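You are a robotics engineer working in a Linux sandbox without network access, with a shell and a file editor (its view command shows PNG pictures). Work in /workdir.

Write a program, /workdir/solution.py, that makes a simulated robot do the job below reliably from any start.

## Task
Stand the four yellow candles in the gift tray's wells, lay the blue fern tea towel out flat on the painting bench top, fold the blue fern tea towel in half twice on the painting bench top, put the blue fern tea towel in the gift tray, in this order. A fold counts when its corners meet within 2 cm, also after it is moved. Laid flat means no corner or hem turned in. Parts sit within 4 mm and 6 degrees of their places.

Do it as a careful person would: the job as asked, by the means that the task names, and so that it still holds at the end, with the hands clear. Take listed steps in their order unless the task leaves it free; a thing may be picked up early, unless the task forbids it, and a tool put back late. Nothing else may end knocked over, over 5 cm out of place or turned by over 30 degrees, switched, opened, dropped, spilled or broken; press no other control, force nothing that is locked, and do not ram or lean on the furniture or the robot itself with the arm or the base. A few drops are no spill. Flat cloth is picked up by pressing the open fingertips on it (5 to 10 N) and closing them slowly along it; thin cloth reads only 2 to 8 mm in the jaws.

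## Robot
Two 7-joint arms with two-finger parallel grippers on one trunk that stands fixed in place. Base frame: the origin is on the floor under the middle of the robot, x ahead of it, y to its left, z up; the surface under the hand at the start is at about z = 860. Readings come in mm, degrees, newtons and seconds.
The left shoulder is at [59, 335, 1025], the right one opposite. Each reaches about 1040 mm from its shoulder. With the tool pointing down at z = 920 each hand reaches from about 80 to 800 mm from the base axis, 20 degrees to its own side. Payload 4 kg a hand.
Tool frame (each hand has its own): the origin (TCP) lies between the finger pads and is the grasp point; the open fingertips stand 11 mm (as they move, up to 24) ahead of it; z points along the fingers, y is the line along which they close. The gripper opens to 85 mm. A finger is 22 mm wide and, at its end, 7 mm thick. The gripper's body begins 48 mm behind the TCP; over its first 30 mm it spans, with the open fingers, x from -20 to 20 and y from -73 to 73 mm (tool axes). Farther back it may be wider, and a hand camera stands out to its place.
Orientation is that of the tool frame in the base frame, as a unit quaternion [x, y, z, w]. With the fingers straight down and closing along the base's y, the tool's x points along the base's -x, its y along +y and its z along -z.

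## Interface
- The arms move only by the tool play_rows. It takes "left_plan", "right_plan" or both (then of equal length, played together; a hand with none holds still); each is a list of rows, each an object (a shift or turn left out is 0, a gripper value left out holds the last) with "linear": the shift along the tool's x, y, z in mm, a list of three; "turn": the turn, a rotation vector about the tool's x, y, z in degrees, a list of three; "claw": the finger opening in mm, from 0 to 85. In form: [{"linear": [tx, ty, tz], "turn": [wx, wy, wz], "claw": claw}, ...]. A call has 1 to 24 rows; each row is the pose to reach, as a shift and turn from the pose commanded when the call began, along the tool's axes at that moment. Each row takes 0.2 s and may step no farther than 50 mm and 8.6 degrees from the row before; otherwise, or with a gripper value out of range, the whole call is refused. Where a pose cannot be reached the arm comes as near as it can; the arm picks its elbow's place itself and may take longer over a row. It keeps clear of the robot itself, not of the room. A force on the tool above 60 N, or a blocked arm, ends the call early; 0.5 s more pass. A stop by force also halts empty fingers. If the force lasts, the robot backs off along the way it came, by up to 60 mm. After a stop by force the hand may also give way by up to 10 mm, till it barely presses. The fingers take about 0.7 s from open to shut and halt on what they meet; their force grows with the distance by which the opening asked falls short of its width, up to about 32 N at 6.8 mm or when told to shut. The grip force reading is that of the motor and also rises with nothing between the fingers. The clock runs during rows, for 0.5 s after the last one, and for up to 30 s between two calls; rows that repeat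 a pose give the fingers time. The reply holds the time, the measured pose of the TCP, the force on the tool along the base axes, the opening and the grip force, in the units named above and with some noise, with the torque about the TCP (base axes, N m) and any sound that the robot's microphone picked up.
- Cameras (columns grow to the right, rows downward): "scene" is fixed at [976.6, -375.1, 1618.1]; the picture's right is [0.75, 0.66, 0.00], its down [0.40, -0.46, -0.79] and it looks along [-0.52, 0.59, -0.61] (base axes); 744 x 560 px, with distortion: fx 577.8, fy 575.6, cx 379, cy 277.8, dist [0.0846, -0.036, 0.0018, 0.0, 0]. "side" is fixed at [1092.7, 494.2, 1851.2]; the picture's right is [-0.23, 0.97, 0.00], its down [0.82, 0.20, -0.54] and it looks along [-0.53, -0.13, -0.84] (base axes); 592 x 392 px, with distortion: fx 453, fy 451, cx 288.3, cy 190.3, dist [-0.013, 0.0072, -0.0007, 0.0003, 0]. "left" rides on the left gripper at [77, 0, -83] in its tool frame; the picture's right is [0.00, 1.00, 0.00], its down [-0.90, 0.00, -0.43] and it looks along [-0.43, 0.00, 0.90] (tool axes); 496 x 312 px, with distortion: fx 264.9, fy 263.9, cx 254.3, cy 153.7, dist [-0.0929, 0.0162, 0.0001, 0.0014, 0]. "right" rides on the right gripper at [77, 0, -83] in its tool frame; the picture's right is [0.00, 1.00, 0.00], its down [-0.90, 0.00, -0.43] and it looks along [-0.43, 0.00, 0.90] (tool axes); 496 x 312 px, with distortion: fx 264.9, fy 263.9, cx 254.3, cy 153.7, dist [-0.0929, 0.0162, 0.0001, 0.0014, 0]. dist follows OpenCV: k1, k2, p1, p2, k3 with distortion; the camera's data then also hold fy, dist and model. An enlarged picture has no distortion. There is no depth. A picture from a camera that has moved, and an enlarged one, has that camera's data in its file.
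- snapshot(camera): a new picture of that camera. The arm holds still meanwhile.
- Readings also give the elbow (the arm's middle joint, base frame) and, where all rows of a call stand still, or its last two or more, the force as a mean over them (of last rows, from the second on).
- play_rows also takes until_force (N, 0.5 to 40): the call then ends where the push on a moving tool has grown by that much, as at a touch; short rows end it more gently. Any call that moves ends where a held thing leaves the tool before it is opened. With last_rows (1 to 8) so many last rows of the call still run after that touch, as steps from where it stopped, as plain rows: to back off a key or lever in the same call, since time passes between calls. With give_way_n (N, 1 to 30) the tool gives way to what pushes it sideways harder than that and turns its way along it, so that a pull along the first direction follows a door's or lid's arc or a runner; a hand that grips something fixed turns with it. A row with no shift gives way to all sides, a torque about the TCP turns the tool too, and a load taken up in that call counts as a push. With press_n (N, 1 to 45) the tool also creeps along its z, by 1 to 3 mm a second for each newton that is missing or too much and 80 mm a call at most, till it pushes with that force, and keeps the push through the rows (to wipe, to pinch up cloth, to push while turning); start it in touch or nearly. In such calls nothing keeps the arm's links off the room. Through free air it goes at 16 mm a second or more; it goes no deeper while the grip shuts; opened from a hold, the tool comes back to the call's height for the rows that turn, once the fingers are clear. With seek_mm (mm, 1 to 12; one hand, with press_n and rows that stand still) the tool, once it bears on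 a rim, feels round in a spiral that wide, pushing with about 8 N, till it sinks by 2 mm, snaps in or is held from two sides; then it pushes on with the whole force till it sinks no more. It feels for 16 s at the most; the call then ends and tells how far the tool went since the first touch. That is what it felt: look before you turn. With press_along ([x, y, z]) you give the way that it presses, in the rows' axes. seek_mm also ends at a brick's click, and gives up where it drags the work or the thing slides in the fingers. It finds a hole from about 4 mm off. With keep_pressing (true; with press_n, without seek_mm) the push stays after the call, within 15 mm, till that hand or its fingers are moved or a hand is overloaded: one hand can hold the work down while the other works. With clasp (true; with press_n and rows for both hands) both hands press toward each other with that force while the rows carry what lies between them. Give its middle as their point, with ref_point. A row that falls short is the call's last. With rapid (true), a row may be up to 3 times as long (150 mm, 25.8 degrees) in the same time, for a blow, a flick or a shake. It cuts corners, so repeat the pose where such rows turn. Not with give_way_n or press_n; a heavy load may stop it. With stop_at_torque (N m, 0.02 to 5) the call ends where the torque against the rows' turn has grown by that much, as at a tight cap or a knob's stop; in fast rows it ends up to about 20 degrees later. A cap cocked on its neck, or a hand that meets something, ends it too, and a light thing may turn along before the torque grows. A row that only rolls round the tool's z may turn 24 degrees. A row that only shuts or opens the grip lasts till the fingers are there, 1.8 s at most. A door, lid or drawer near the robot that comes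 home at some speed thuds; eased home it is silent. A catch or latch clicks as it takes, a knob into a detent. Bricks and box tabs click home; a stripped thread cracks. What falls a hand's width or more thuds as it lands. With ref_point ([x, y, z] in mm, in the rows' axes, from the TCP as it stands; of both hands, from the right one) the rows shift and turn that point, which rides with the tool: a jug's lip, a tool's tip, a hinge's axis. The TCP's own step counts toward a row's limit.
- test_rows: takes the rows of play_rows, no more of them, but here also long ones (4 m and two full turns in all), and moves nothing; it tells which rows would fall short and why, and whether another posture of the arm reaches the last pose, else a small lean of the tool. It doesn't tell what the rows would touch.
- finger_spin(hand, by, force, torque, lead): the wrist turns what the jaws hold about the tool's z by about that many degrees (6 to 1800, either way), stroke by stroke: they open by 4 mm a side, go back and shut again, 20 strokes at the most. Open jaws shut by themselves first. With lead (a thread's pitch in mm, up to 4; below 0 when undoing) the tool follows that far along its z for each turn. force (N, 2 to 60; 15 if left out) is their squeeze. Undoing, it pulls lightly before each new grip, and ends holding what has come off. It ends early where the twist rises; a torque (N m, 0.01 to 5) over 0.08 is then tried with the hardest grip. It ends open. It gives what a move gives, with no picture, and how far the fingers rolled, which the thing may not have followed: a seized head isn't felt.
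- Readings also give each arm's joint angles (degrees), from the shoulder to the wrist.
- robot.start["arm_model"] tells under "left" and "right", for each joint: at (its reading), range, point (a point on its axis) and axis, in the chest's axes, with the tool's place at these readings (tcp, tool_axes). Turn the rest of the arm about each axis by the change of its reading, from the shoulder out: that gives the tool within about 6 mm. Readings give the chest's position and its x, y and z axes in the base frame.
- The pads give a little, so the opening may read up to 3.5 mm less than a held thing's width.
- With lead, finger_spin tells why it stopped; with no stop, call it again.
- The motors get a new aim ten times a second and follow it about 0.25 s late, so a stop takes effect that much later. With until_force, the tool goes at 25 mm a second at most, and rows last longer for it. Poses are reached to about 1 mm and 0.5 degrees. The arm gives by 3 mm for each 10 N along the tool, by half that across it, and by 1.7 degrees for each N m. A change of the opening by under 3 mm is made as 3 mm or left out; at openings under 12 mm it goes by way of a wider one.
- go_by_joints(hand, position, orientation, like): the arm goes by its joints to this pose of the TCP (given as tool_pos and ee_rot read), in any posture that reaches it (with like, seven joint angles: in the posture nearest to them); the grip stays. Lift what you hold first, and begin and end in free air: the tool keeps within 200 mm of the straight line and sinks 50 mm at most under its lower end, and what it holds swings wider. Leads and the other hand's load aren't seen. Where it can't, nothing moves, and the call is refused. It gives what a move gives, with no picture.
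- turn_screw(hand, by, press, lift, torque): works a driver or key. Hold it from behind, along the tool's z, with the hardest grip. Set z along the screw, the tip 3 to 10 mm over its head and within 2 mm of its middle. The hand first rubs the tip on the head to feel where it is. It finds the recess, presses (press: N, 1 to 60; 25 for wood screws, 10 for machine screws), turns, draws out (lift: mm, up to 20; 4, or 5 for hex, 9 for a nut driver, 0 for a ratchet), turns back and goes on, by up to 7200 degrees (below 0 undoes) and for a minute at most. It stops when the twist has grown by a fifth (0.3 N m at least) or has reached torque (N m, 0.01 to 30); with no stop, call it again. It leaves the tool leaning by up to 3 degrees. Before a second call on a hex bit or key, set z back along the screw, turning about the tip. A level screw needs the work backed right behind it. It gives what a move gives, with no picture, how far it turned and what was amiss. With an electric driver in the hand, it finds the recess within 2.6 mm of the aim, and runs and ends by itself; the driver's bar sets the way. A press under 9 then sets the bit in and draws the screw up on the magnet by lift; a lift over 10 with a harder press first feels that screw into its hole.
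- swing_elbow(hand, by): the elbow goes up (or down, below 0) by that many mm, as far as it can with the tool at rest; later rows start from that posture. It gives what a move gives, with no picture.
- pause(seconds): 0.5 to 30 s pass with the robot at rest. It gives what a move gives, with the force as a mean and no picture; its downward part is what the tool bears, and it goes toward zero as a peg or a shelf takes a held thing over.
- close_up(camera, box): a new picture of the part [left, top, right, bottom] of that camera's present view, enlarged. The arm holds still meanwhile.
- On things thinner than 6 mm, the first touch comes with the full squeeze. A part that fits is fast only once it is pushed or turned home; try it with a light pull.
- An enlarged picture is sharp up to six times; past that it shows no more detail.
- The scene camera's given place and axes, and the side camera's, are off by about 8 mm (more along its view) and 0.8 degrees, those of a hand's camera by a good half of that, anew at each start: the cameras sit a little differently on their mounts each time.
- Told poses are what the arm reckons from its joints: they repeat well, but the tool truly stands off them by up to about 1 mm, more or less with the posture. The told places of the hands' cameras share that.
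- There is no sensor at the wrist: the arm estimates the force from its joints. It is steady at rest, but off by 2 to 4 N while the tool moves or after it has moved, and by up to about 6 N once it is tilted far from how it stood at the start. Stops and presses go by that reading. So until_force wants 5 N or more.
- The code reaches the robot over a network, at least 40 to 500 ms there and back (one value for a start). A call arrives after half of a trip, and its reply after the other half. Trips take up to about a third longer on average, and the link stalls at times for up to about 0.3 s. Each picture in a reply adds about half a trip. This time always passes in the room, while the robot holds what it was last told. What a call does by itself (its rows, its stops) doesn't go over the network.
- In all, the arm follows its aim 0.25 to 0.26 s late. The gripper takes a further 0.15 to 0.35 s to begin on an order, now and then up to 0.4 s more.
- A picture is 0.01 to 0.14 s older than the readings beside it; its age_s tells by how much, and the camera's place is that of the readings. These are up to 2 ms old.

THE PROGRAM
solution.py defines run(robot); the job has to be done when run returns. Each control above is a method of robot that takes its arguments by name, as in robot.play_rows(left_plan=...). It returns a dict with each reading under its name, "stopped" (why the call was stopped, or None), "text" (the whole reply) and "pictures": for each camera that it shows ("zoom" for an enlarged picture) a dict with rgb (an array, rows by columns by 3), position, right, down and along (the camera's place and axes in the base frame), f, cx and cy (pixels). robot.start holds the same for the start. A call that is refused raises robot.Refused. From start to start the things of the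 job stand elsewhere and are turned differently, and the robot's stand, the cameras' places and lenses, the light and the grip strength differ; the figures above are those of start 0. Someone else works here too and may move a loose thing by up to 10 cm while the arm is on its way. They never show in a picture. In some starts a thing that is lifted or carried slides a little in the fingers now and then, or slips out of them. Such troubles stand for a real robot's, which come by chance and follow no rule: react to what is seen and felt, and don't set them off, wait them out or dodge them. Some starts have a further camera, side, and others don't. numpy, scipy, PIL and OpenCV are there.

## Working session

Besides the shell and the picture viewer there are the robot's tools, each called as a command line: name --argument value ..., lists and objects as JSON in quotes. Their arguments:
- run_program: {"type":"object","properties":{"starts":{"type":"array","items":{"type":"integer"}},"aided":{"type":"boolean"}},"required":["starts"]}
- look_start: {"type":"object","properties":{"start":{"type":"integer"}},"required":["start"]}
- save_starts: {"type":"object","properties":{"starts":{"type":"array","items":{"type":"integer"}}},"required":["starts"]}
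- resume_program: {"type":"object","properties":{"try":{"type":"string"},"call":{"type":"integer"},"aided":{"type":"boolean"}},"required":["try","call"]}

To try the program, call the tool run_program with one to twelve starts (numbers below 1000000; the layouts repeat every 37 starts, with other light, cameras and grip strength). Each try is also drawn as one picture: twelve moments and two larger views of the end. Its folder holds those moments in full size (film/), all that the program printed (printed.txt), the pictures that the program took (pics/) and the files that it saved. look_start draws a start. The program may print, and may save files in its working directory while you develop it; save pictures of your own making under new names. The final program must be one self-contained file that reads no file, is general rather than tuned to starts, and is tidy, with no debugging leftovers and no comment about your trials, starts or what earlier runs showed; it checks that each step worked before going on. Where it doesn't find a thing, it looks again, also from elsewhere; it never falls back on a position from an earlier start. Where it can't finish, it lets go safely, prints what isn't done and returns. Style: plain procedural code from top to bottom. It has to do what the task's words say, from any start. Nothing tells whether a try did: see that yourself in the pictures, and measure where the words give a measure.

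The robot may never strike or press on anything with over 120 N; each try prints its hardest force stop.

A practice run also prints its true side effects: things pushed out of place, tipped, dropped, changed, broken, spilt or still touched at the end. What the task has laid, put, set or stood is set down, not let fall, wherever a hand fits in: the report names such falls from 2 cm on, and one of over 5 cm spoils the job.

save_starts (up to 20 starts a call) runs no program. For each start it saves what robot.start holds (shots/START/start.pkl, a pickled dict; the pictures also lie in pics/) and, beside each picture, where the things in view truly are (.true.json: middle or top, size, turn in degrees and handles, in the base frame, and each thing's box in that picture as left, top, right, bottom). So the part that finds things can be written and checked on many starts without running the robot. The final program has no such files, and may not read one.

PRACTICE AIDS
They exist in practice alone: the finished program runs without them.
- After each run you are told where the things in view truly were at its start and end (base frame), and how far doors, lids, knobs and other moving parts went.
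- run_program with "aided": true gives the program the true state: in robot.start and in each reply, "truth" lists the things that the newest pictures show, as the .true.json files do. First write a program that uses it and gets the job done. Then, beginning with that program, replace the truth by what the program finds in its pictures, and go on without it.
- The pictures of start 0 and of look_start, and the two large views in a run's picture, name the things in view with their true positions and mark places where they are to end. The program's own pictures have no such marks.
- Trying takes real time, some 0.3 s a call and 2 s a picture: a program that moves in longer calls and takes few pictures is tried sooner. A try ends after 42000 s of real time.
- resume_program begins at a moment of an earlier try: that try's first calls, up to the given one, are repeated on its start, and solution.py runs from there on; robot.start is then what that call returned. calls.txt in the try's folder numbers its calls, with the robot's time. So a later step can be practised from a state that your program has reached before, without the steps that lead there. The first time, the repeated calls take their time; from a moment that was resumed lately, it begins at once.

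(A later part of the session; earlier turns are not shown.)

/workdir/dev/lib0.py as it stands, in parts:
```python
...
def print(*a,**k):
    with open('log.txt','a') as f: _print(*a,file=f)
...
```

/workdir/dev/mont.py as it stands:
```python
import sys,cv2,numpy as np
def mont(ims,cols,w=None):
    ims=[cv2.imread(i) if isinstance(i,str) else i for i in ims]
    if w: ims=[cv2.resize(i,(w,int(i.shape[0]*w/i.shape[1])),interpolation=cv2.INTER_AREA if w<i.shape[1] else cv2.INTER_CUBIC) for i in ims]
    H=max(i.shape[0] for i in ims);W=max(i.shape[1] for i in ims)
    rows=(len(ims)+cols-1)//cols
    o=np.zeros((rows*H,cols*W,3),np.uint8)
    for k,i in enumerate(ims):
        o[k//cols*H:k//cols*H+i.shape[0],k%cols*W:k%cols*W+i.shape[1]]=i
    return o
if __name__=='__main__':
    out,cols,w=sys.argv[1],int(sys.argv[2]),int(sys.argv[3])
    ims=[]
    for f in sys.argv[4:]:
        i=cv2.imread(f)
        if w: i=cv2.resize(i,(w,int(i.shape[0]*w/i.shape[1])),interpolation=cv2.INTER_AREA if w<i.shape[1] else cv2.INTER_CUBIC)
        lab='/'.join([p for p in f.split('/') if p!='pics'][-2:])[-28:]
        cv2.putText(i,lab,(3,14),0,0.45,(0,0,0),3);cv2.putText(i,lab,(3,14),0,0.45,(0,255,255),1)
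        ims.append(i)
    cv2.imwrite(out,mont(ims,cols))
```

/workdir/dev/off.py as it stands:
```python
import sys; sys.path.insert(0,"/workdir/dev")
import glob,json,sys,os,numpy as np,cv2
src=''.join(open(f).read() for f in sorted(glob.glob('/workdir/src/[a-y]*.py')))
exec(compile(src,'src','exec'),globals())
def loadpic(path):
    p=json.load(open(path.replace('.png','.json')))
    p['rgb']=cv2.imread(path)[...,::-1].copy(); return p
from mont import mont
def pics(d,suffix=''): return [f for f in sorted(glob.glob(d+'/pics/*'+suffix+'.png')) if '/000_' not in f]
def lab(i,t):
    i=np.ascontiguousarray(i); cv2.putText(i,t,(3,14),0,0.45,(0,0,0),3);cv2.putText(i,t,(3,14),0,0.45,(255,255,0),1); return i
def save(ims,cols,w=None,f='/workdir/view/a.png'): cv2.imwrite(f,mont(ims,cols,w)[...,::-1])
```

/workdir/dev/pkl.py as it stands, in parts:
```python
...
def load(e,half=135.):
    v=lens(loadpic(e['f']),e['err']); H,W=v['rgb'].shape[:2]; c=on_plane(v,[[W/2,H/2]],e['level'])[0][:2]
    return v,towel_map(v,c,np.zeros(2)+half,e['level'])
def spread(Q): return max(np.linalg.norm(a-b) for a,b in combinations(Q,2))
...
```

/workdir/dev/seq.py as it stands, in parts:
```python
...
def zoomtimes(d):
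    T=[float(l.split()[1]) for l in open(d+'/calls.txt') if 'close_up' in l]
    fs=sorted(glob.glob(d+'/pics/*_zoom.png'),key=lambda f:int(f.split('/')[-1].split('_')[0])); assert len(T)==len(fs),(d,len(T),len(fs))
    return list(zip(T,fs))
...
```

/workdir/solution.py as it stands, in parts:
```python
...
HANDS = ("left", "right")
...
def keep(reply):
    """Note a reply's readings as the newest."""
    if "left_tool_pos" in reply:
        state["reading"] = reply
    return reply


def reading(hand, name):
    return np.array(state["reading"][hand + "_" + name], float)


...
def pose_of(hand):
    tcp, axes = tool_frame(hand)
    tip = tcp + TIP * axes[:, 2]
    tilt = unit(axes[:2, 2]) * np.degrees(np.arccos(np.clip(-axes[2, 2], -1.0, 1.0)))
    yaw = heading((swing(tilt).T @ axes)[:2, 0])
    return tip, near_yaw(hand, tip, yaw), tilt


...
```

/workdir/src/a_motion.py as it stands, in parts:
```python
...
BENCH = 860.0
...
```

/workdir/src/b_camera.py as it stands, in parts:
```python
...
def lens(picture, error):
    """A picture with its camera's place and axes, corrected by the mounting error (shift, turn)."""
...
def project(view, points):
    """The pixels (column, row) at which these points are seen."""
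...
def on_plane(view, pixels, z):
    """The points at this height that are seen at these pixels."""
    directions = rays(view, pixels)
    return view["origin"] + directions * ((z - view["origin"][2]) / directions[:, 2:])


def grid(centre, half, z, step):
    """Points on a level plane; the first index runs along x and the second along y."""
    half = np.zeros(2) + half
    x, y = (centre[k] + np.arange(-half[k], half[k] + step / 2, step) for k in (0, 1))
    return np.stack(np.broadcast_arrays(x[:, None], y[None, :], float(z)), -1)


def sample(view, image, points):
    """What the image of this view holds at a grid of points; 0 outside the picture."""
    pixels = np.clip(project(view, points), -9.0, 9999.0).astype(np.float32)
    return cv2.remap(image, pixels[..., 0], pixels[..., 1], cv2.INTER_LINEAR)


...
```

```bash
cd /workdir; ls dev; cat dev/build.sh
```

```text
build.sh
c1.py
c2.py
c3.py
c4.py
c5.py
c6.py
c7.py
dbg.py
e1.py
e10.py
e11.py
e12.py
e2.py
e3.py
e4.py
e5.py
e6.py
e7.py
e8.py
e9.py
ed.py
fp.py
fv.py
geo.py
hb.sh
k1.py
k10.py
k11.py
k12.py
k13.py
k14.py
k15.py
k16.py
k17.py
k18.py
k19.py
k2.py
k20.py
k21.py
k22.py
k23.py
k24.py
k25.py
k26.py
k27.py
k28.py
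k29.py
k3.py
k4.py
k5.py
k6.py
k7.py
k8.py
k9.py
lg.sh
lib0.py
lk.py
mont.py
off.py
packets.pkl
pk.py
pkl.py
pp.py
queue.txt
seq.py
smoke.py
smoke2.py
smoke3.py
sp.py
sum.py
summ.py
summ.txt
summ2.py
v1.py
x1.py
x2.py
x3.py
x4.py
x5.py
x6.py
x7.py
x8.py
x9.py
xlib.py
z.py
zl.py
zm.py
zz.py
cd /workdir; cat src/[a-y]*.py dev/dbg.py dev/$1.py > solution.py; python3 -c "import solution"
```

```bash
cd /workdir
for s in 275 280 291 294; do ls runs/074_start$s/pics | tail -12 | tr '\n' ' '; echo; tail -3 runs/074_start$s/calls.txt; done; ls runs/074_start275/film; cat dev/seq.py | head -60; python3 - <<'E'
import json
for n in ('000_left','004_left','005_right'):
    d=json.load(open(f'/workdir/runs/074_start289/pics/{n}.json')); print(n,{k:d[k] for k in ('position','along')})
E
```

```text
969_right.json 969_right.png 970_zoom.json 970_zoom.png 983_right.json 983_right.png 984_zoom.json 984_zoom.png 997_right.json 997_right.png 998_zoom.json 998_zoom.png 
1456 3628.4 s play_rows
1457 3630.2 s play_rows
1458 3630.4 s snapshot
970_zoom.json 970_zoom.png 973_left.json 973_left.png 988_right.json 988_right.png 989_zoom.json 989_zoom.png 991_right.json 991_right.png 992_zoom.json 992_zoom.png 
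1671 4356.7 s play_rows
1672 4358.5 s play_rows
1673 4358.8 s snapshot
522_zoom.json 522_zoom.png 530_left.json 530_left.png 532_left.json 532_left.png 538_left.json 538_left.png 539_zoom.json 539_zoom.png 542_left.json 542_left.png 
484 1104.0 s play_rows
485 1106.4 s play_rows
486 1106.5 s snapshot
498_zoom.json 498_zoom.png 505_left.json 505_left.png 507_left.json 507_left.png 513_left.json 513_left.png 514_zoom.json 514_zoom.png 517_left.json 517_left.png 
459 1041.0 s play_rows
460 1043.3 s play_rows
461 1043.4 s snapshot
00_0s.png
01_78s.png
02_179s.png
03_351s.png
04_674s.png
05_932s.png
06_1150s.png
07_1577s.png
08_2162s.png
09_2662s.png
10_3113s.png
11_3631s.png
# seq.py run_dir... : plan views of every towel look with true corners (digits) and next pinch points
exec(open('/workdir/dev/off.py').read())
import re,ast
def looks(d):
    L=open(d+'/log.txt').read().split('\n'); out=[]
    for l in L:
        if ' SEE ' in l:
            out.append({'t':l[1:l.index('.')],'tt':float(l[1:l.index('/')]),'pinch':[],'note':''})
            if '[' in l[8:]: out[-1]['err']=np.array(ast.literal_eval(l[l.index('[',8):l.rindex(']')+1])); out[-1]['level']=float(l.split()[-1])
        elif out and ' corners ' in l and 'Q' not in out[-1]:
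            out[-1]['Q']=ast.literal_eval(l[l.index('[[' ):l.index(']]')+2]); out[-1]['open']=l.split('open ')[1].split()[0]
        elif out and ' pinch ' in l:
            out[-1]['pinch']+=[(h,float(x),float(y),float(a)) for h,x,y,a in re.findall(r'(left|right):\(\[([-\d.]+), ([-\d.]+)\],([-\d.]+)',l)]
        elif out and 'PRINT' in l: out[-1]['note']+=' !'+l.split('again:')[-1][4:20]
        elif out and ' DO ' in l: out[-1]['note']+=' '+l.split()[-1][:6]
        elif out and 'lifted' in l: out[-1]['note']+='^'
        elif out and ' PH ' not in l and (' spread ' in l or ' pairs ' in l): out[-1]['note']+=' ('+l.split(None,2)[2]+')'
    return out
def zoomtimes(d):
    T=[float(l.split()[1]) for l in open(d+'/calls.txt') if 'close_up' in l]
    fs=sorted(glob.glob(d+'/pics/*_zoom.png'),key=lambda f:int(f.split('/')[-1].split('_')[0])); assert len(T)==len(fs),(d,len(T),len(fs))
    return list(zip(T,fs))
def zooms(d):
    C=zoomtimes(d)
    return [(min(C,key=lambda c:abs(c[0]-k['tt']))[1],k) for k in looks(d)]
def plan(f,k,half=(200,260),step=1.7,err=np.zeros(6)):
    v=lens(loadpic(f),k.get('err',err)); H,W=v['rgb'].shape[:2]
    c=on_plane(v,[[W/2,H/2]],BENCH)[0]; P=grid(c,half,k.get('level',862),step)
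    im=np.ascontiguousarray(sample(v,v['rgb'],P)[::-1,::-1]); H,W=im.shape[:2]
    px=lambda p:(int(W-1-(p[1]-P[0,0,1])/step),int(H-1-(p[0]-P[0,0,0])/step))
    for i,q in enumerate(k.get('Q',[])): cv2.putText(im,str(i),tuple(np.add(px(q),(-4,4)).tolist()),0,0.4,(255,60,60),1)
    for h,x,y,a in k['pinch']:
        p=np.array([x,y]); cv2.line(im,px(p-20*along(a+90)),px(p+20*along(a+90)),(0,255,0) if h=='left' else (255,0,255),2)
    cv2.putText(im,k['note'],(1,H-4),0,0.42,(0,0,0),3);cv2.putText(im,k['note'],(1,H-4),0,0.42,(255,255,255),1)
    return lab(im,'%s t%s %s'%(f.split('/')[-3][9:],k['t'],k.get('open')))
if __name__=='__main__':
    rows=[]; n=int(os.environ.get('N',9)); step=float(os.environ.get('STEPMM',3))
    for d in sys.argv[1:]:
        d,_,sl=d.partition('@')
        rows+=[plan(f,k,step=step,half=(175,250)) for f,k in eval('zooms(d)[%s]'%(sl or ':'))]
    save(rows,n)
000_left {'position': [273.1, 302.2, 1241.0], 'along': [0.4305, 0.0011, -0.9026]}
004_left {'position': [572.3, 429.4, 1381.9], 'along': [-0.1465, -0.0002, -0.9893]}
005_right {'position': [571.3, -429.2, 1378.9], 'along': [-0.1433, 0.0008, -0.9897]}
```

View /workdir/runs/074_start289/film.png

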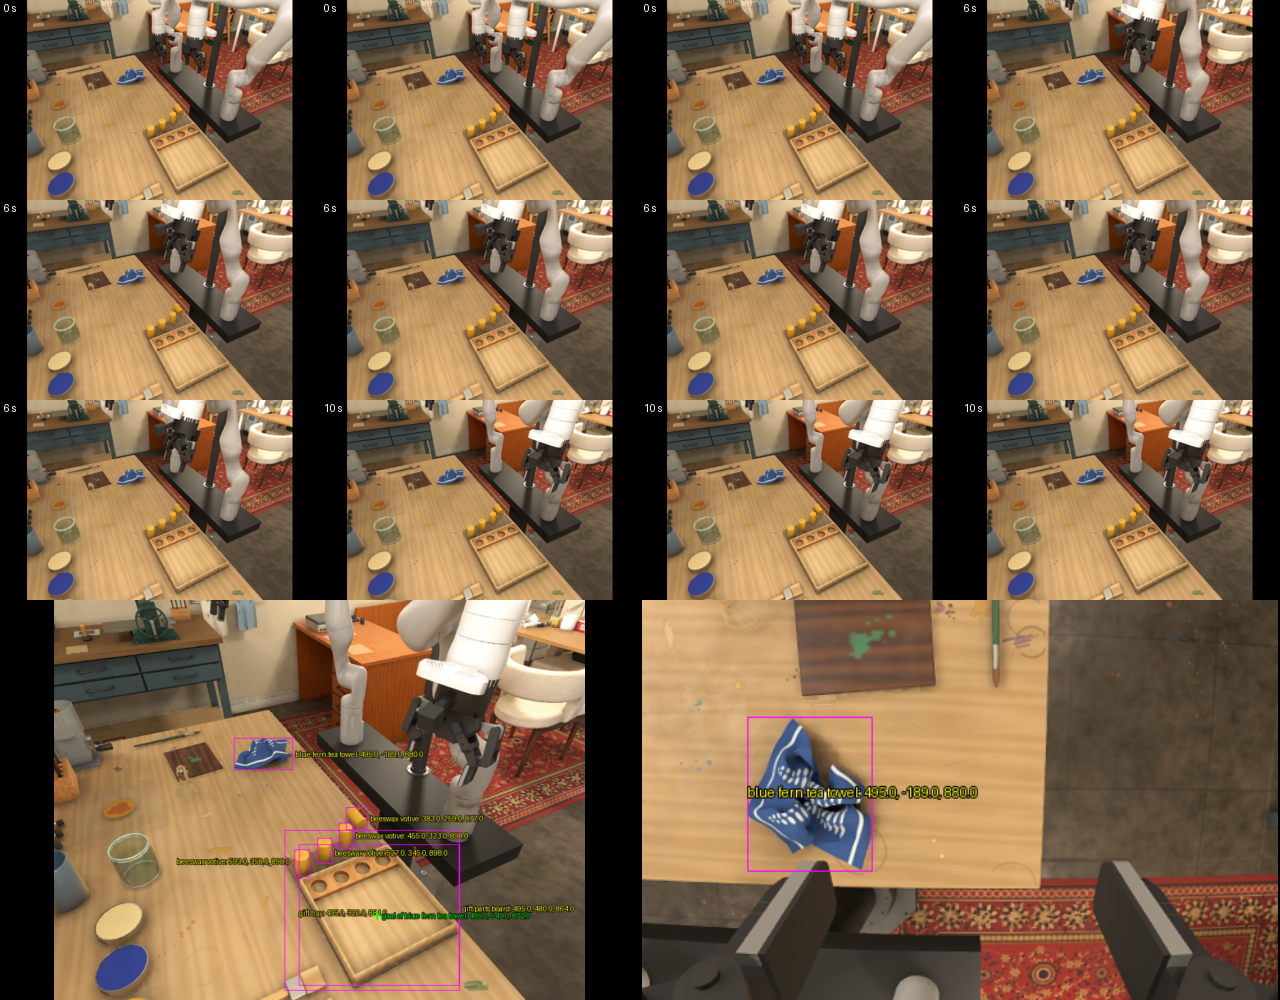

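```bash
cd /workdir; cp solution.py dev/final074.py; cat > dev/y1.py <<'E'

def run(robot):
    keep(robot.start)
    for h in HANDS: print(h, reading(h,"joint angles"), np.round(pose_of(h)[0]), round(pose_of(h)[1]), pose_of(h)[2].round(), reading(h,"elbow"))
    print(robot.start["text"][:900])
E
cat src/[a-y]*.py dev/y1.py > solution.py; python3 -c "import solution"
```

```text
(no output)
```

resume_program --try "074_start289" --call 2

```text
start 289: the program ran to its end; ended at 6 s after 0 calls; force stops 0; side effects: none; picture: runs/075_start289/film.png
truly, at the start (base frame, mm): beeswax votive middle [383.0, 259.0, 877.0], turned -1.0 degrees; beeswax votive middle [455.0, 323.0, 898.0], turned 15.0 degrees; beeswax votive middle [527.0, 345.0, 898.0], turned -90.0 degrees; beeswax votive middle [593.0, 358.0, 898.0], turned -130.0 degrees; blue fern tea towel middle [495.0, -189.0, 880.0], its own corners [[381.0, -266.0, 863.0], [534.0, -228.0, 861.0], [616.0, -169.0, 862.0], [405.0, -155.0, 861.0]], 27% lying open; painting bench top top [790.0, 400.0, 860.0], turned -90.0 degrees; gift tray top [495.0, 547.0, 872.0], turned -90.0 degrees; gift parts board middle [495.0, 480.0, 864.0], turned -90.0 degrees; gift tray middle [495.0, 520.0, 881.0], turned -90.0 degrees
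truly, at the end (base frame, mm): beeswax votive middle [383.0, 259.0, 877.0], turned -1.0 degrees; beeswax votive middle [455.0, 323.0, 898.0], turned 15.0 degrees; beeswax votive middle [527.0, 345.0, 898.0], turned -90.0 degrees; beeswax votive middle [593.0, 358.0, 898.0], turned -130.0 degrees; blue fern tea towel middle [495.0, -189.0, 880.0], its own corners [[381.0, -266.0, 863.0], [534.0, -228.0, 861.0], [616.0, -169.0, 862.0], [405.0, -155.0, 861.0]], 27% lying open; painting bench top top [790.0, 400.0, 860.0], turned -90.0 degrees; gift tray top [495.0, 547.0, 872.0], turned -90.0 degrees; gift tray middle [495.0, 520.0, 881.0], turned -90.0 degrees; gift parts board middle [495.0, 480.0, 864.0], turned -90.0 degrees
left [-162.7  -23.3 -107.4   47.6  -37.9  108.7   34.7] [ 529.  428. 1255.] 0 [17. -0.] [ 220.1  266.1 1409.1]
right [ 23.8  21.7  74.9  50.7 -35.3 106.9  32.5] [ 530. -430. 1254.] 0 [17.  0.] [ 211.  -273.9 1413.9]
t: 5.8
left_tool_pos: [521.6, 428.5, 1277.9]
left_ee_rot: [0.989, -0.004, 0.148, 0.002]
left_force: [-0.8, -0.2, 0.0]
left_moment: [-0.13, -0.03, -0.05]
left_finger_gap: 85.2
left_grasp_force: 0.0
left_joint angles: [-162.7, -23.3, -107.4, 47.6, -37.9, 108.7, 34.7]
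left_elbow: [220.1, 266.1, 1409.1]
right_tool_pos: [523.4, -430.2, 1277.2]
right_ee_rot: [0.989, 0.002, 0.149, -0.001]
right_force: [-0.5, 1.2, 0.8]
right_moment: [-0.19, -0.02, -0.02]
right_finger_gap: 85.2
right_grasp_force: 0.0
right_joint angles: [23.8, 21.7, 74.9, 50.7, -35.3, 106.9, 32.5]
right_elbow: [211.0, -273.9, 1413.9]
left joints allow a turn about the tool's z of: [150.0, -210.0]
right joints allow a turn about the tool's z of: [210.0, -150.0]
chest position: [0.1, 0.1, 1024.8]
chest axes: [[1.0, -0.0001, 0.0], [0.0001, 1.0, 0.0], [0.0, 0.0, 1.0]]
```

resume_program --try "074_start289" --call 5

```text
start 289: the program ran to its end; ended at 10 s after 0 calls; force stops 0; side effects: none; picture: runs/076_start289/film.png
truly, at the start (base frame, mm): beeswax votive middle [383.0, 259.0, 877.0], turned -1.0 degrees; beeswax votive middle [455.0, 323.0, 898.0], turned 15.0 degrees; beeswax votive middle [527.0, 345.0, 898.0], turned -90.0 degrees; beeswax votive middle [593.0, 358.0, 898.0], turned -130.0 degrees; blue fern tea towel middle [495.0, -189.0, 880.0], its own corners [[381.0, -266.0, 863.0], [534.0, -228.0, 861.0], [616.0, -169.0, 862.0], [405.0, -155.0, 861.0]], 27% lying open; painting bench top top [790.0, 400.0, 860.0], turned -90.0 degrees; gift tray top [495.0, 547.0, 872.0], turned -90.0 degrees; gift parts board middle [495.0, 480.0, 864.0], turned -90.0 degrees; gift tray middle [495.0, 520.0, 881.0], turned -90.0 degrees
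truly, at the end (base frame, mm): beeswax votive middle [383.0, 259.0, 877.0], turned -1.0 degrees; beeswax votive middle [455.0, 323.0, 898.0], turned 15.0 degrees; beeswax votive middle [527.0, 345.0, 898.0], turned -90.0 degrees; beeswax votive middle [593.0, 358.0, 898.0], turned -130.0 degrees; blue fern tea towel middle [495.0, -189.0, 880.0], its own corners [[381.0, -266.0, 863.0], [534.0, -228.0, 861.0], [616.0, -169.0, 862.0], [405.0, -155.0, 861.0]], 27% lying open; painting bench top top [790.0, 400.0, 860.0], turned -90.0 degrees; gift tray top [495.0, 547.0, 872.0], turned -90.0 degrees; gift tray middle [495.0, 520.0, 881.0], turned -90.0 degrees; gift parts board middle [495.0, 480.0, 864.0], turned -90.0 degrees
left [-175.2  -29.7  -86.9   55.1  -44.6  117.4   44.2] [ 428.  552. 1217.] 20 [9. 0.] [ 272.1  301.1 1387.1]
right [ 24.2  21.5  75.   50.9 -35.1 106.6  32.5] [ 530. -430. 1254.] 0 [17.  0.] [ 210.  -273.9 1413.9]
t: 9.5
left_tool_pos: [424.4, 552.3, 1241.2]
left_ee_rot: [0.982, 0.171, 0.077, 0.011]
left_force: [0.8, 1.3, -0.2]
left_moment: [-0.27, 0.1, -0.11]
left_finger_gap: 85.2
left_grasp_force: 0.0
left_joint angles: [-175.2, -29.7, -86.9, 55.1, -44.6, 117.4, 44.2]
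left_elbow: [272.1, 301.1, 1387.1]
left hand out of reach, approached as far as the arm can: row 5 (row 5: joint 1, 6 at its end (1 is at the shoulder); short by 41.0 mm and 6.0 degrees)
right_tool_pos: [523.3, -429.8, 1277.3]
right_ee_rot: [0.989, 0.002, 0.15, -0.001]
right_force: [-0.7, 0.9, 0.3]
right_moment: [-0.04, -0.11, -0.01]
right_finger_gap: 85.2
right_grasp_force: 0.0
right_joint angles: [24.2, 21.5, 75.0, 50.9, -35.1, 106.6, 32.5]
right_elbow: [210.0, -273.9, 1413.9]
left joints allow a turn about the tool's z of: [130.0, -220.0]
chest position: [0.1, 0.1, 1024.8]
chest axes: [[1.0, 0.0, 0.0], [0.0, 1.0, 0.0], [0.0, 0.0
```

```bash
cd /workdir; cat dev/off.py | head -50; cat > dev/y2.py <<'E'
exec(open('/workdir/dev/seq.py').read().split("if __name__")[0])
rows=[]
for s in sys.argv[2:]:
    d='runs/074_start'+s
    Z=zoomtimes(d)
    for t,f in Z[-int(sys.argv[1]):]:
        v=lens(loadpic(f),np.zeros(6)); H,W=v['rgb'].shape[:2]
        c=on_plane(v,[[W/2,H/2]],BENCH+8)[0]; P=grid(c,(130,130),BENCH+8,0.82)
        im=np.ascontiguousarray(sample(v,v['rgb'],P)[::-1,::-1])
        rows.append(lab(im,'%s t%.0f'%(s,t)))
save(rows,int(sys.argv[1]))
E
python3 dev/y2.py 4 275 280 291 294
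```

```text
import sys; sys.path.insert(0,"/workdir/dev")
import glob,json,sys,os,numpy as np,cv2
src=''.join(open(f).read() for f in sorted(glob.glob('/workdir/src/[a-y]*.py')))
exec(compile(src,'src','exec'),globals())
def loadpic(path):
    p=json.load(open(path.replace('.png','.json')))
    p['rgb']=cv2.imread(path)[...,::-1].copy(); return p
from mont import mont
def pics(d,suffix=''): return [f for f in sorted(glob.glob(d+'/pics/*'+suffix+'.png')) if '/000_' not in f]
def lab(i,t):
    i=np.ascontiguousarray(i); cv2.putText(i,t,(3,14),0,0.45,(0,0,0),3);cv2.putText(i,t,(3,14),0,0.45,(255,255,0),1); return i
def save(ims,cols,w=None,f='/workdir/view/a.png'): cv2.imwrite(f,mont(ims,cols,w)[...,::-1])
```

View /workdir/view/a.png

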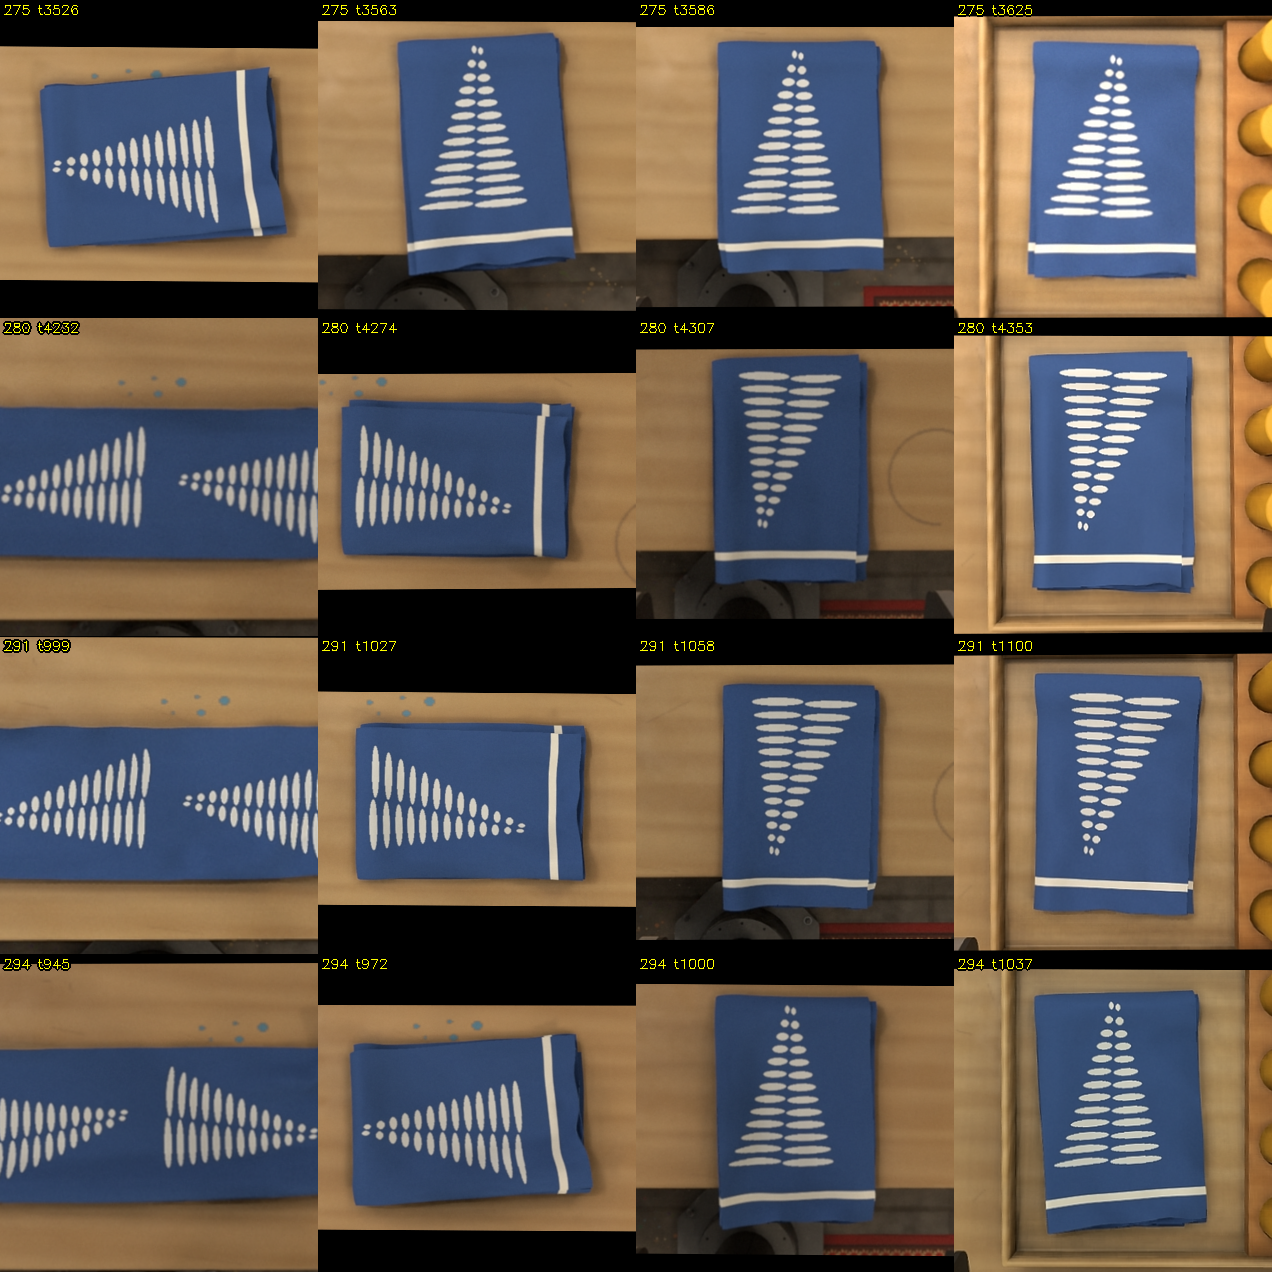

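```bash
cd /workdir; cat > dev/y3.py <<'E'
exec(open('/workdir/dev/off.py').read())
C={275:[411,182,880],280:[403,492,880],291:[461,445,885],294:[404,390,877],288:[402,384,880],284:[451,243,880]}
rows=[]
for s,c in C.items():
    d='runs/074_start%d'%s
    v=lens(loadpic(d+'/pics/000_scene.png'),np.zeros(6))
    f=sorted(glob.glob(d+'/film/*.png'))[-1]; im=cv2.imread(f)[...,::-1]
    p=project(v,np.array(c,float)).astype(int); print(im.shape,v['rgb'].shape,p)
    crop=im[max(p[1]-50,0):p[1]+50,max(p[0]-50,0):p[0]+50]
    rows.append(lab(cv2.resize(crop,(420,420),interpolation=cv2.INTER_CUBIC),str(s)))
save(rows,3)
E
python3 dev/y3.py; cat dev/xlib.py; cat dev/dbg.py | head -80; cat dev/e10.py
```

```text
(400, 640, 3) (560, 744, 3) [397 178]
(400, 640, 3) (560, 744, 3) [424 404]
(400, 640, 3) (560, 744, 3) [463 403]
(400, 640, 3) (560, 744, 3) [484 357]
(400, 640, 3) (560, 744, 3) [439 212]
(400, 640, 3) (560, 744, 3) [493 377]
import fcntl,os
def pop():
    with open('/workdir/dev/queue.txt','r+') as f:
        fcntl.flock(f,fcntl.LOCK_EX); L=f.read().strip().split('\n'); f.seek(0); f.truncate(); f.write('\n'.join(L[1:])+'\n')
    return L[0]
def gs(tag,hs): log(tag,*['%s z%.1f F%.0f gap %.1f gf %.0f'%(h[0],pose_of(h)[0][2]-860,reading(h,'force')[2],reading(h,'finger_gap'),reading(h,'grasp_force')) for h in hs])
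def resume(robot):
    keep(robot.start)
    robot.start.setdefault('pictures',{})
    for c in ('left','right','scene'): robot.start['pictures'][c]=snap(robot,c)
    learn_lenses(robot); state['edge']=tb()[0]-440; state['finger row']={h:190 for h in HANDS}
    X,Y=tb()[:2]; state['tried']=[]; state['tray side']=np.array([0,1.,0]); state['tray hand']='left'; state['towel hand']='right'
    state['wells']=np.array([[X-295+k*58.5,Y+27,RACK] for k in (-1.5,-.5,.5,1.5)])
    tray=Y+27; apart=np.clip(tray,355,627); state['place']=np.array([state['edge']+160,tray-apart]); state['room']={1.:min(apart-200,330),-1.:-280.}
def tb(): return state['truth']['painting bench top_top']['top']
def Q(robot,tag=None):
    snap(robot,'scene'); q=np.array(tw()['own_corners'],float)
    if tag: log(tag,q.astype(int).tolist(),'top',tw()['top_z'],'spread %.0f'%max(np.linalg.norm(a-b) for a,b in combinations(q,2)))
    return q
def up(robot,hs,z): move(robot,{h:to(at(pose_of(h)[0],860+z)) for h in hs},speed=150.)
def run(robot):
    line=pop(); resume(robot); log('EXP',line)
    try: exec(line,globals(),{'robot':robot})
    except (Setback,GiveUp) as e: print(e)

import time
STARTS={(356, 410, 1201): 0, (373, -49, 1204): 1, (342, 158, 1208): 2, (390, 449, 1128): 3, (408, 476, 1140): 4, (344, 150, 1204): 5, (417, 194, 1164): 6, (414, 199, 1158): 7, (416, 196, 1108): 8, (385, 252, 1168): 9, (361, 105, 1165): 10, (271, 609, 1189): 11, (386, 250, 1155): 12, (432, 157, 1141): 13, (356, 292, 1175): 14, (325, 435, 1208): 15, (370, 70, 1182): 16, (391, 242, 1142): 17, (401, 226, 1145): 18, (357, 118, 1157): 19, (376, 264, 1151): 20, (352, 296, 1201): 21, (433, 154, 1114): 22, (387, 247, 1187): 23, (296, 589, 1198): 24, (367, 82, 1176): 25, (342, 422, 1199): 26, (335, 546, 1154): 27, (354, 128, 1196): 28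, (332, 177, 1213): 29, (454, 432, 1127): 30, (411, 486, 1161): 31, (444, 313, 1112): 32, (366, 279, 1212): 33, (420, 187, 1160): 34, (334, 174, 1194): 35, (309, 214, 1210): 36}
T0=time.time()
def which(robot):
    p=np.array(robot.start['left_tool_pos'])
    return STARTS[min(STARTS,key=lambda k:np.linalg.norm(p-k))]
def log(*a):
    with open('log.txt','a') as f: print('[%.1f/%.0f]'%(state['reading']['t'],time.time()-T0),*a,file=f)
def brief(tag,hs=HANDS):
    log(tag,*["| %s %s F%s gap %.1f gf %.1f"%(h[0],pose_of(h)[0].round(1).tolist(),reading(h,'force').tolist(),reading(h,'finger_gap'),reading(h,'grasp_force')) for h in hs])
_keep=keep
def keep(r):
    if r.get('truth'):
        for t in r['truth']:
            if 'votive' not in t['name']: state.setdefault('truth',{})[t['name']+('_top' if 'top' in t else '')]=t
        state['truth_all']=r['truth']
    r=_keep(r)
    if r.get('stopped') and 'as was asked' not in r['stopped']: log('STOP',r['stopped'][:90])
    return r
def snap(robot,c): return keep(robot.snapshot(camera=c))['pictures'][c]
def tw(): return state['truth']['blue fern tea towel']
def tcorners(robot,cam='scene'):
    if cam: snap(robot,cam)
    t=tw(); log('corners',np.array(t['own_corners'],int).tolist(),'open',t['lies_open'],'top',t['top_z']); return np.array(t['own_corners'])
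def zoom(robot,P,cam='side',half=50):
    p=robot.start['pictures'][cam]
    d=np.array(P,float)-p['position']; z=d@p['along']; u=p['f']*(d@p['right'])/z+p['cx']; v=p['f']*(d@p['down'])/z+p['cy']
    H,W=p['rgb'].shape[:2]; hv=half*H/W
    u=np.clip(u,half,W-half);v=np.clip(v,hv,H-hv)
    return keep(robot.close_up(camera=cam,box=[int(u-half),int(v-hv),int(u+half),int(v+hv)]))['pictures']['zoom']
def fmt(x):
    if isinstance(x,np.ndarray): return str(np.round(x,2 if np.abs(x).max(initial=0)<=1.01 else 1).tolist()) if x.size<=16 else '<%s>'%(x.shape,)
    if isinstance(x,(float,np.floating)): return '%.2f'%x
    if isinstance(x,dict): return '{'+','.join('%s:%s'%(k,fmt(v)) for k,v in x.items())+'}' if 'rgb' not in x else 'view'
    if isinstance(x,(list,tuple)): return '('+','.join(fmt(v) for v in x[:8])+')'
    if callable(x) or hasattr(x,'play_rows'): return ''
    return str(x)
def trace(*names,args=False,hands=False):
    for n in names:
        def mk(n,f):
            def w(*a,**k):
                r=f(*a,**k)
                log(n,*([fmt(list(a)),fmt(k)] if args else []),'->',fmt(r))
                if hands:
                    hs=[h for h in HANDS if any(isinstance(x,(str,list,tuple,dict)) and (h==x if isinstance(x,str) else any(isinstance(y,str) and y==h for y in x)) for x in a)]
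                    brief('   ',hs)
                return r
            return w
        globals()[n]=mk(n,globals()[n])
_move=move
def move(robot,paths,*a,**k):
    try: return _move(robot,paths,*a,**k)
    except Setback as e:
        if 'fell' in str(e): log('SHORT',fmt(paths)); brief('  '); log(state['reading']['text'][:400].replace('\n',' '))
        raise
_print=print
def print(*a,**k):
    if 'file' in k: return _print(*a,**k)
    log('PRINT',*[str(x)[:110] for x in a])
def tcandles(tag='true'):
    log(tag,[(c['centre'],c['tilt']) for c in state.get('truth_all',[]) if 'votive' in c['name']])
trace('hem_bulge','rescaled','striped_end','mounting_error','outline_box','corner_near','strip_flaw','corner_gap','unevenness','tray_moved','draw_taut','find_candle','scoop_place')
def gs(tag,hs): log(tag,*['%s z%.0f gap %.1f gf %.0f F%s'%(h[0],pose_of(h)[0][2]-860,reading(h,'finger_gap'),reading(h,'grasp_force'),reading(h,'force').round().astype(int).tolist()) for h in hs])
_pinch=pinch
def pinch(robot,holds,*a):
    log('pinch',fmt({h:v[:2] for h,v in holds.items()}))
    try: _pinch(robot,holds,*a)
    finally: gs('  shut',holds)
_look=look_at_towel
def look_at_towel(robot,hand,near,*a,**k):
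    t=_look(robot,hand,near,*a,**k)
    log('SEE area %.3f'%t['open'],hand,fmt(state['error'][hand]),'level',t['level'])
    if 'truth' not in state: return t
    q=tcorners(robot,None)
    if t['open']<.3 and t['level']>863: log('  spread %.0f'%max(np.linalg.norm(a-b) for a,b in combinations(q,2)))
    elif t['level']>862.5: log('  pairs %.0f %.0f'%(np.linalg.norm(q[0]-q[1]),np.linalg.norm(q[2]-q[3])))
    return t
_tc=towel_corners
def towel_corners(t):
    r=_tc(t); log('  seen',[(c['place'].round().astype(int).tolist(),round(c['score'],2)) for c in r if c['score']>.45]); return r
def mark(*names):
    for n in names:
        def mk(n,f):
            def w(*a,**k): log('DO',n); return f(*a,**k)
            return w
        globals()[n]=mk(n,globals()[n])
mark('splay','turn_back','unfold','smooth','lay','drag','fold_lengthwise','fold_across','slide','fetch','lift','scoop','put_in_tray','stand_up','put_in_well')
_mv=move
def move(robot,paths,*a,**k):
    r=_mv(robot,paths,*a,**k)
    if k.get('within')==60. and len(list(paths.values())[0])==3: log('  lifted')
    if k.get('speed')==50.: gs('  under',paths)
    return r
_ut=untwist
def untwist(robot,hand):
    j=reading(hand,'joint angles'); _ut(robot,hand)
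    if abs(j[0])>120 or abs(j[2])>60: log('untwist',hand,fmt(j),fmt(reading(hand,'joint angles')))
_fr=find_room
def find_room(robot):
    tcandles(); _fr(robot); log('room',fmt(state['place']))
_fw=find_wells
def find_wells(v,n,*a):
    r=_fw(v,n,*a)
    if a==(200.,): log('  wells',None if r is None else fmt(r[0].mean(0)-state['wells'].mean(0)))
    return r
_li=lift
def lift(robot,hand):
    try: _li(robot,hand)
    finally: gs('  hanging',[hand])
PATIENCE=PATIENCE
_run=run
def run(robot):
    import traceback
    try: _run(robot)
    except Exception: log('CRASH',traceback.format_exc()[-700:]); _print('CRASH')
    log('END')
```

```bash
cd /workdir; cat > dev/y3.py <<'E'
exec(open('/workdir/dev/off.py').read())
rows=[]
for s in (275,280,291,294,288,284):
    d='runs/074_start%d'%s
    im=cv2.imread(d+'/film.png')[600:,:,::-1]
    rows.append(im)
cv2.imwrite('view/a.png',np.vstack(rows[:3])[...,::-1])
E
python3 dev/y3.py; grep -n "in the tray\|spread\|corners" runs/073_start223/log.txt | tail -5; ls runs | head -80 | tr '\n' ' '
```

```text
003_start4 004_start4 005_start11 005_start15 005_start21 005_start30 006_start4 007_start4 008_start1 008_start10 008_start13 008_start14 008_start2 008_start20 008_start22 008_start26 008_start30 008_start36 008_start5 008_start8 009_start11 009_start13 009_start17 009_start21 009_start24 009_start31 009_start32 009_start34 010_start0 010_start1 010_start19 010_start2 010_start27 010_start29 010_start33 010_start4 011_start0 011_start1 011_start19 011_start2 011_start27 011_start4 012_start0 012_start1 012_start19 012_start27 013_start11 013_start13 013_start17 013_start21 013_start24 013_start31 013_start32 013_start34 014_start11 014_start13 014_start17 014_start21 014_start23 014_start25 014_start27 014_start31 015_start25 016_start17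 017_start17 018_start17 019_start17 020_start25 021_start25 022_start25 023_start25 024_start11 024_start13 024_start17 024_start21 024_start23 024_start24 024_start25 024_start27 024_start31 
```

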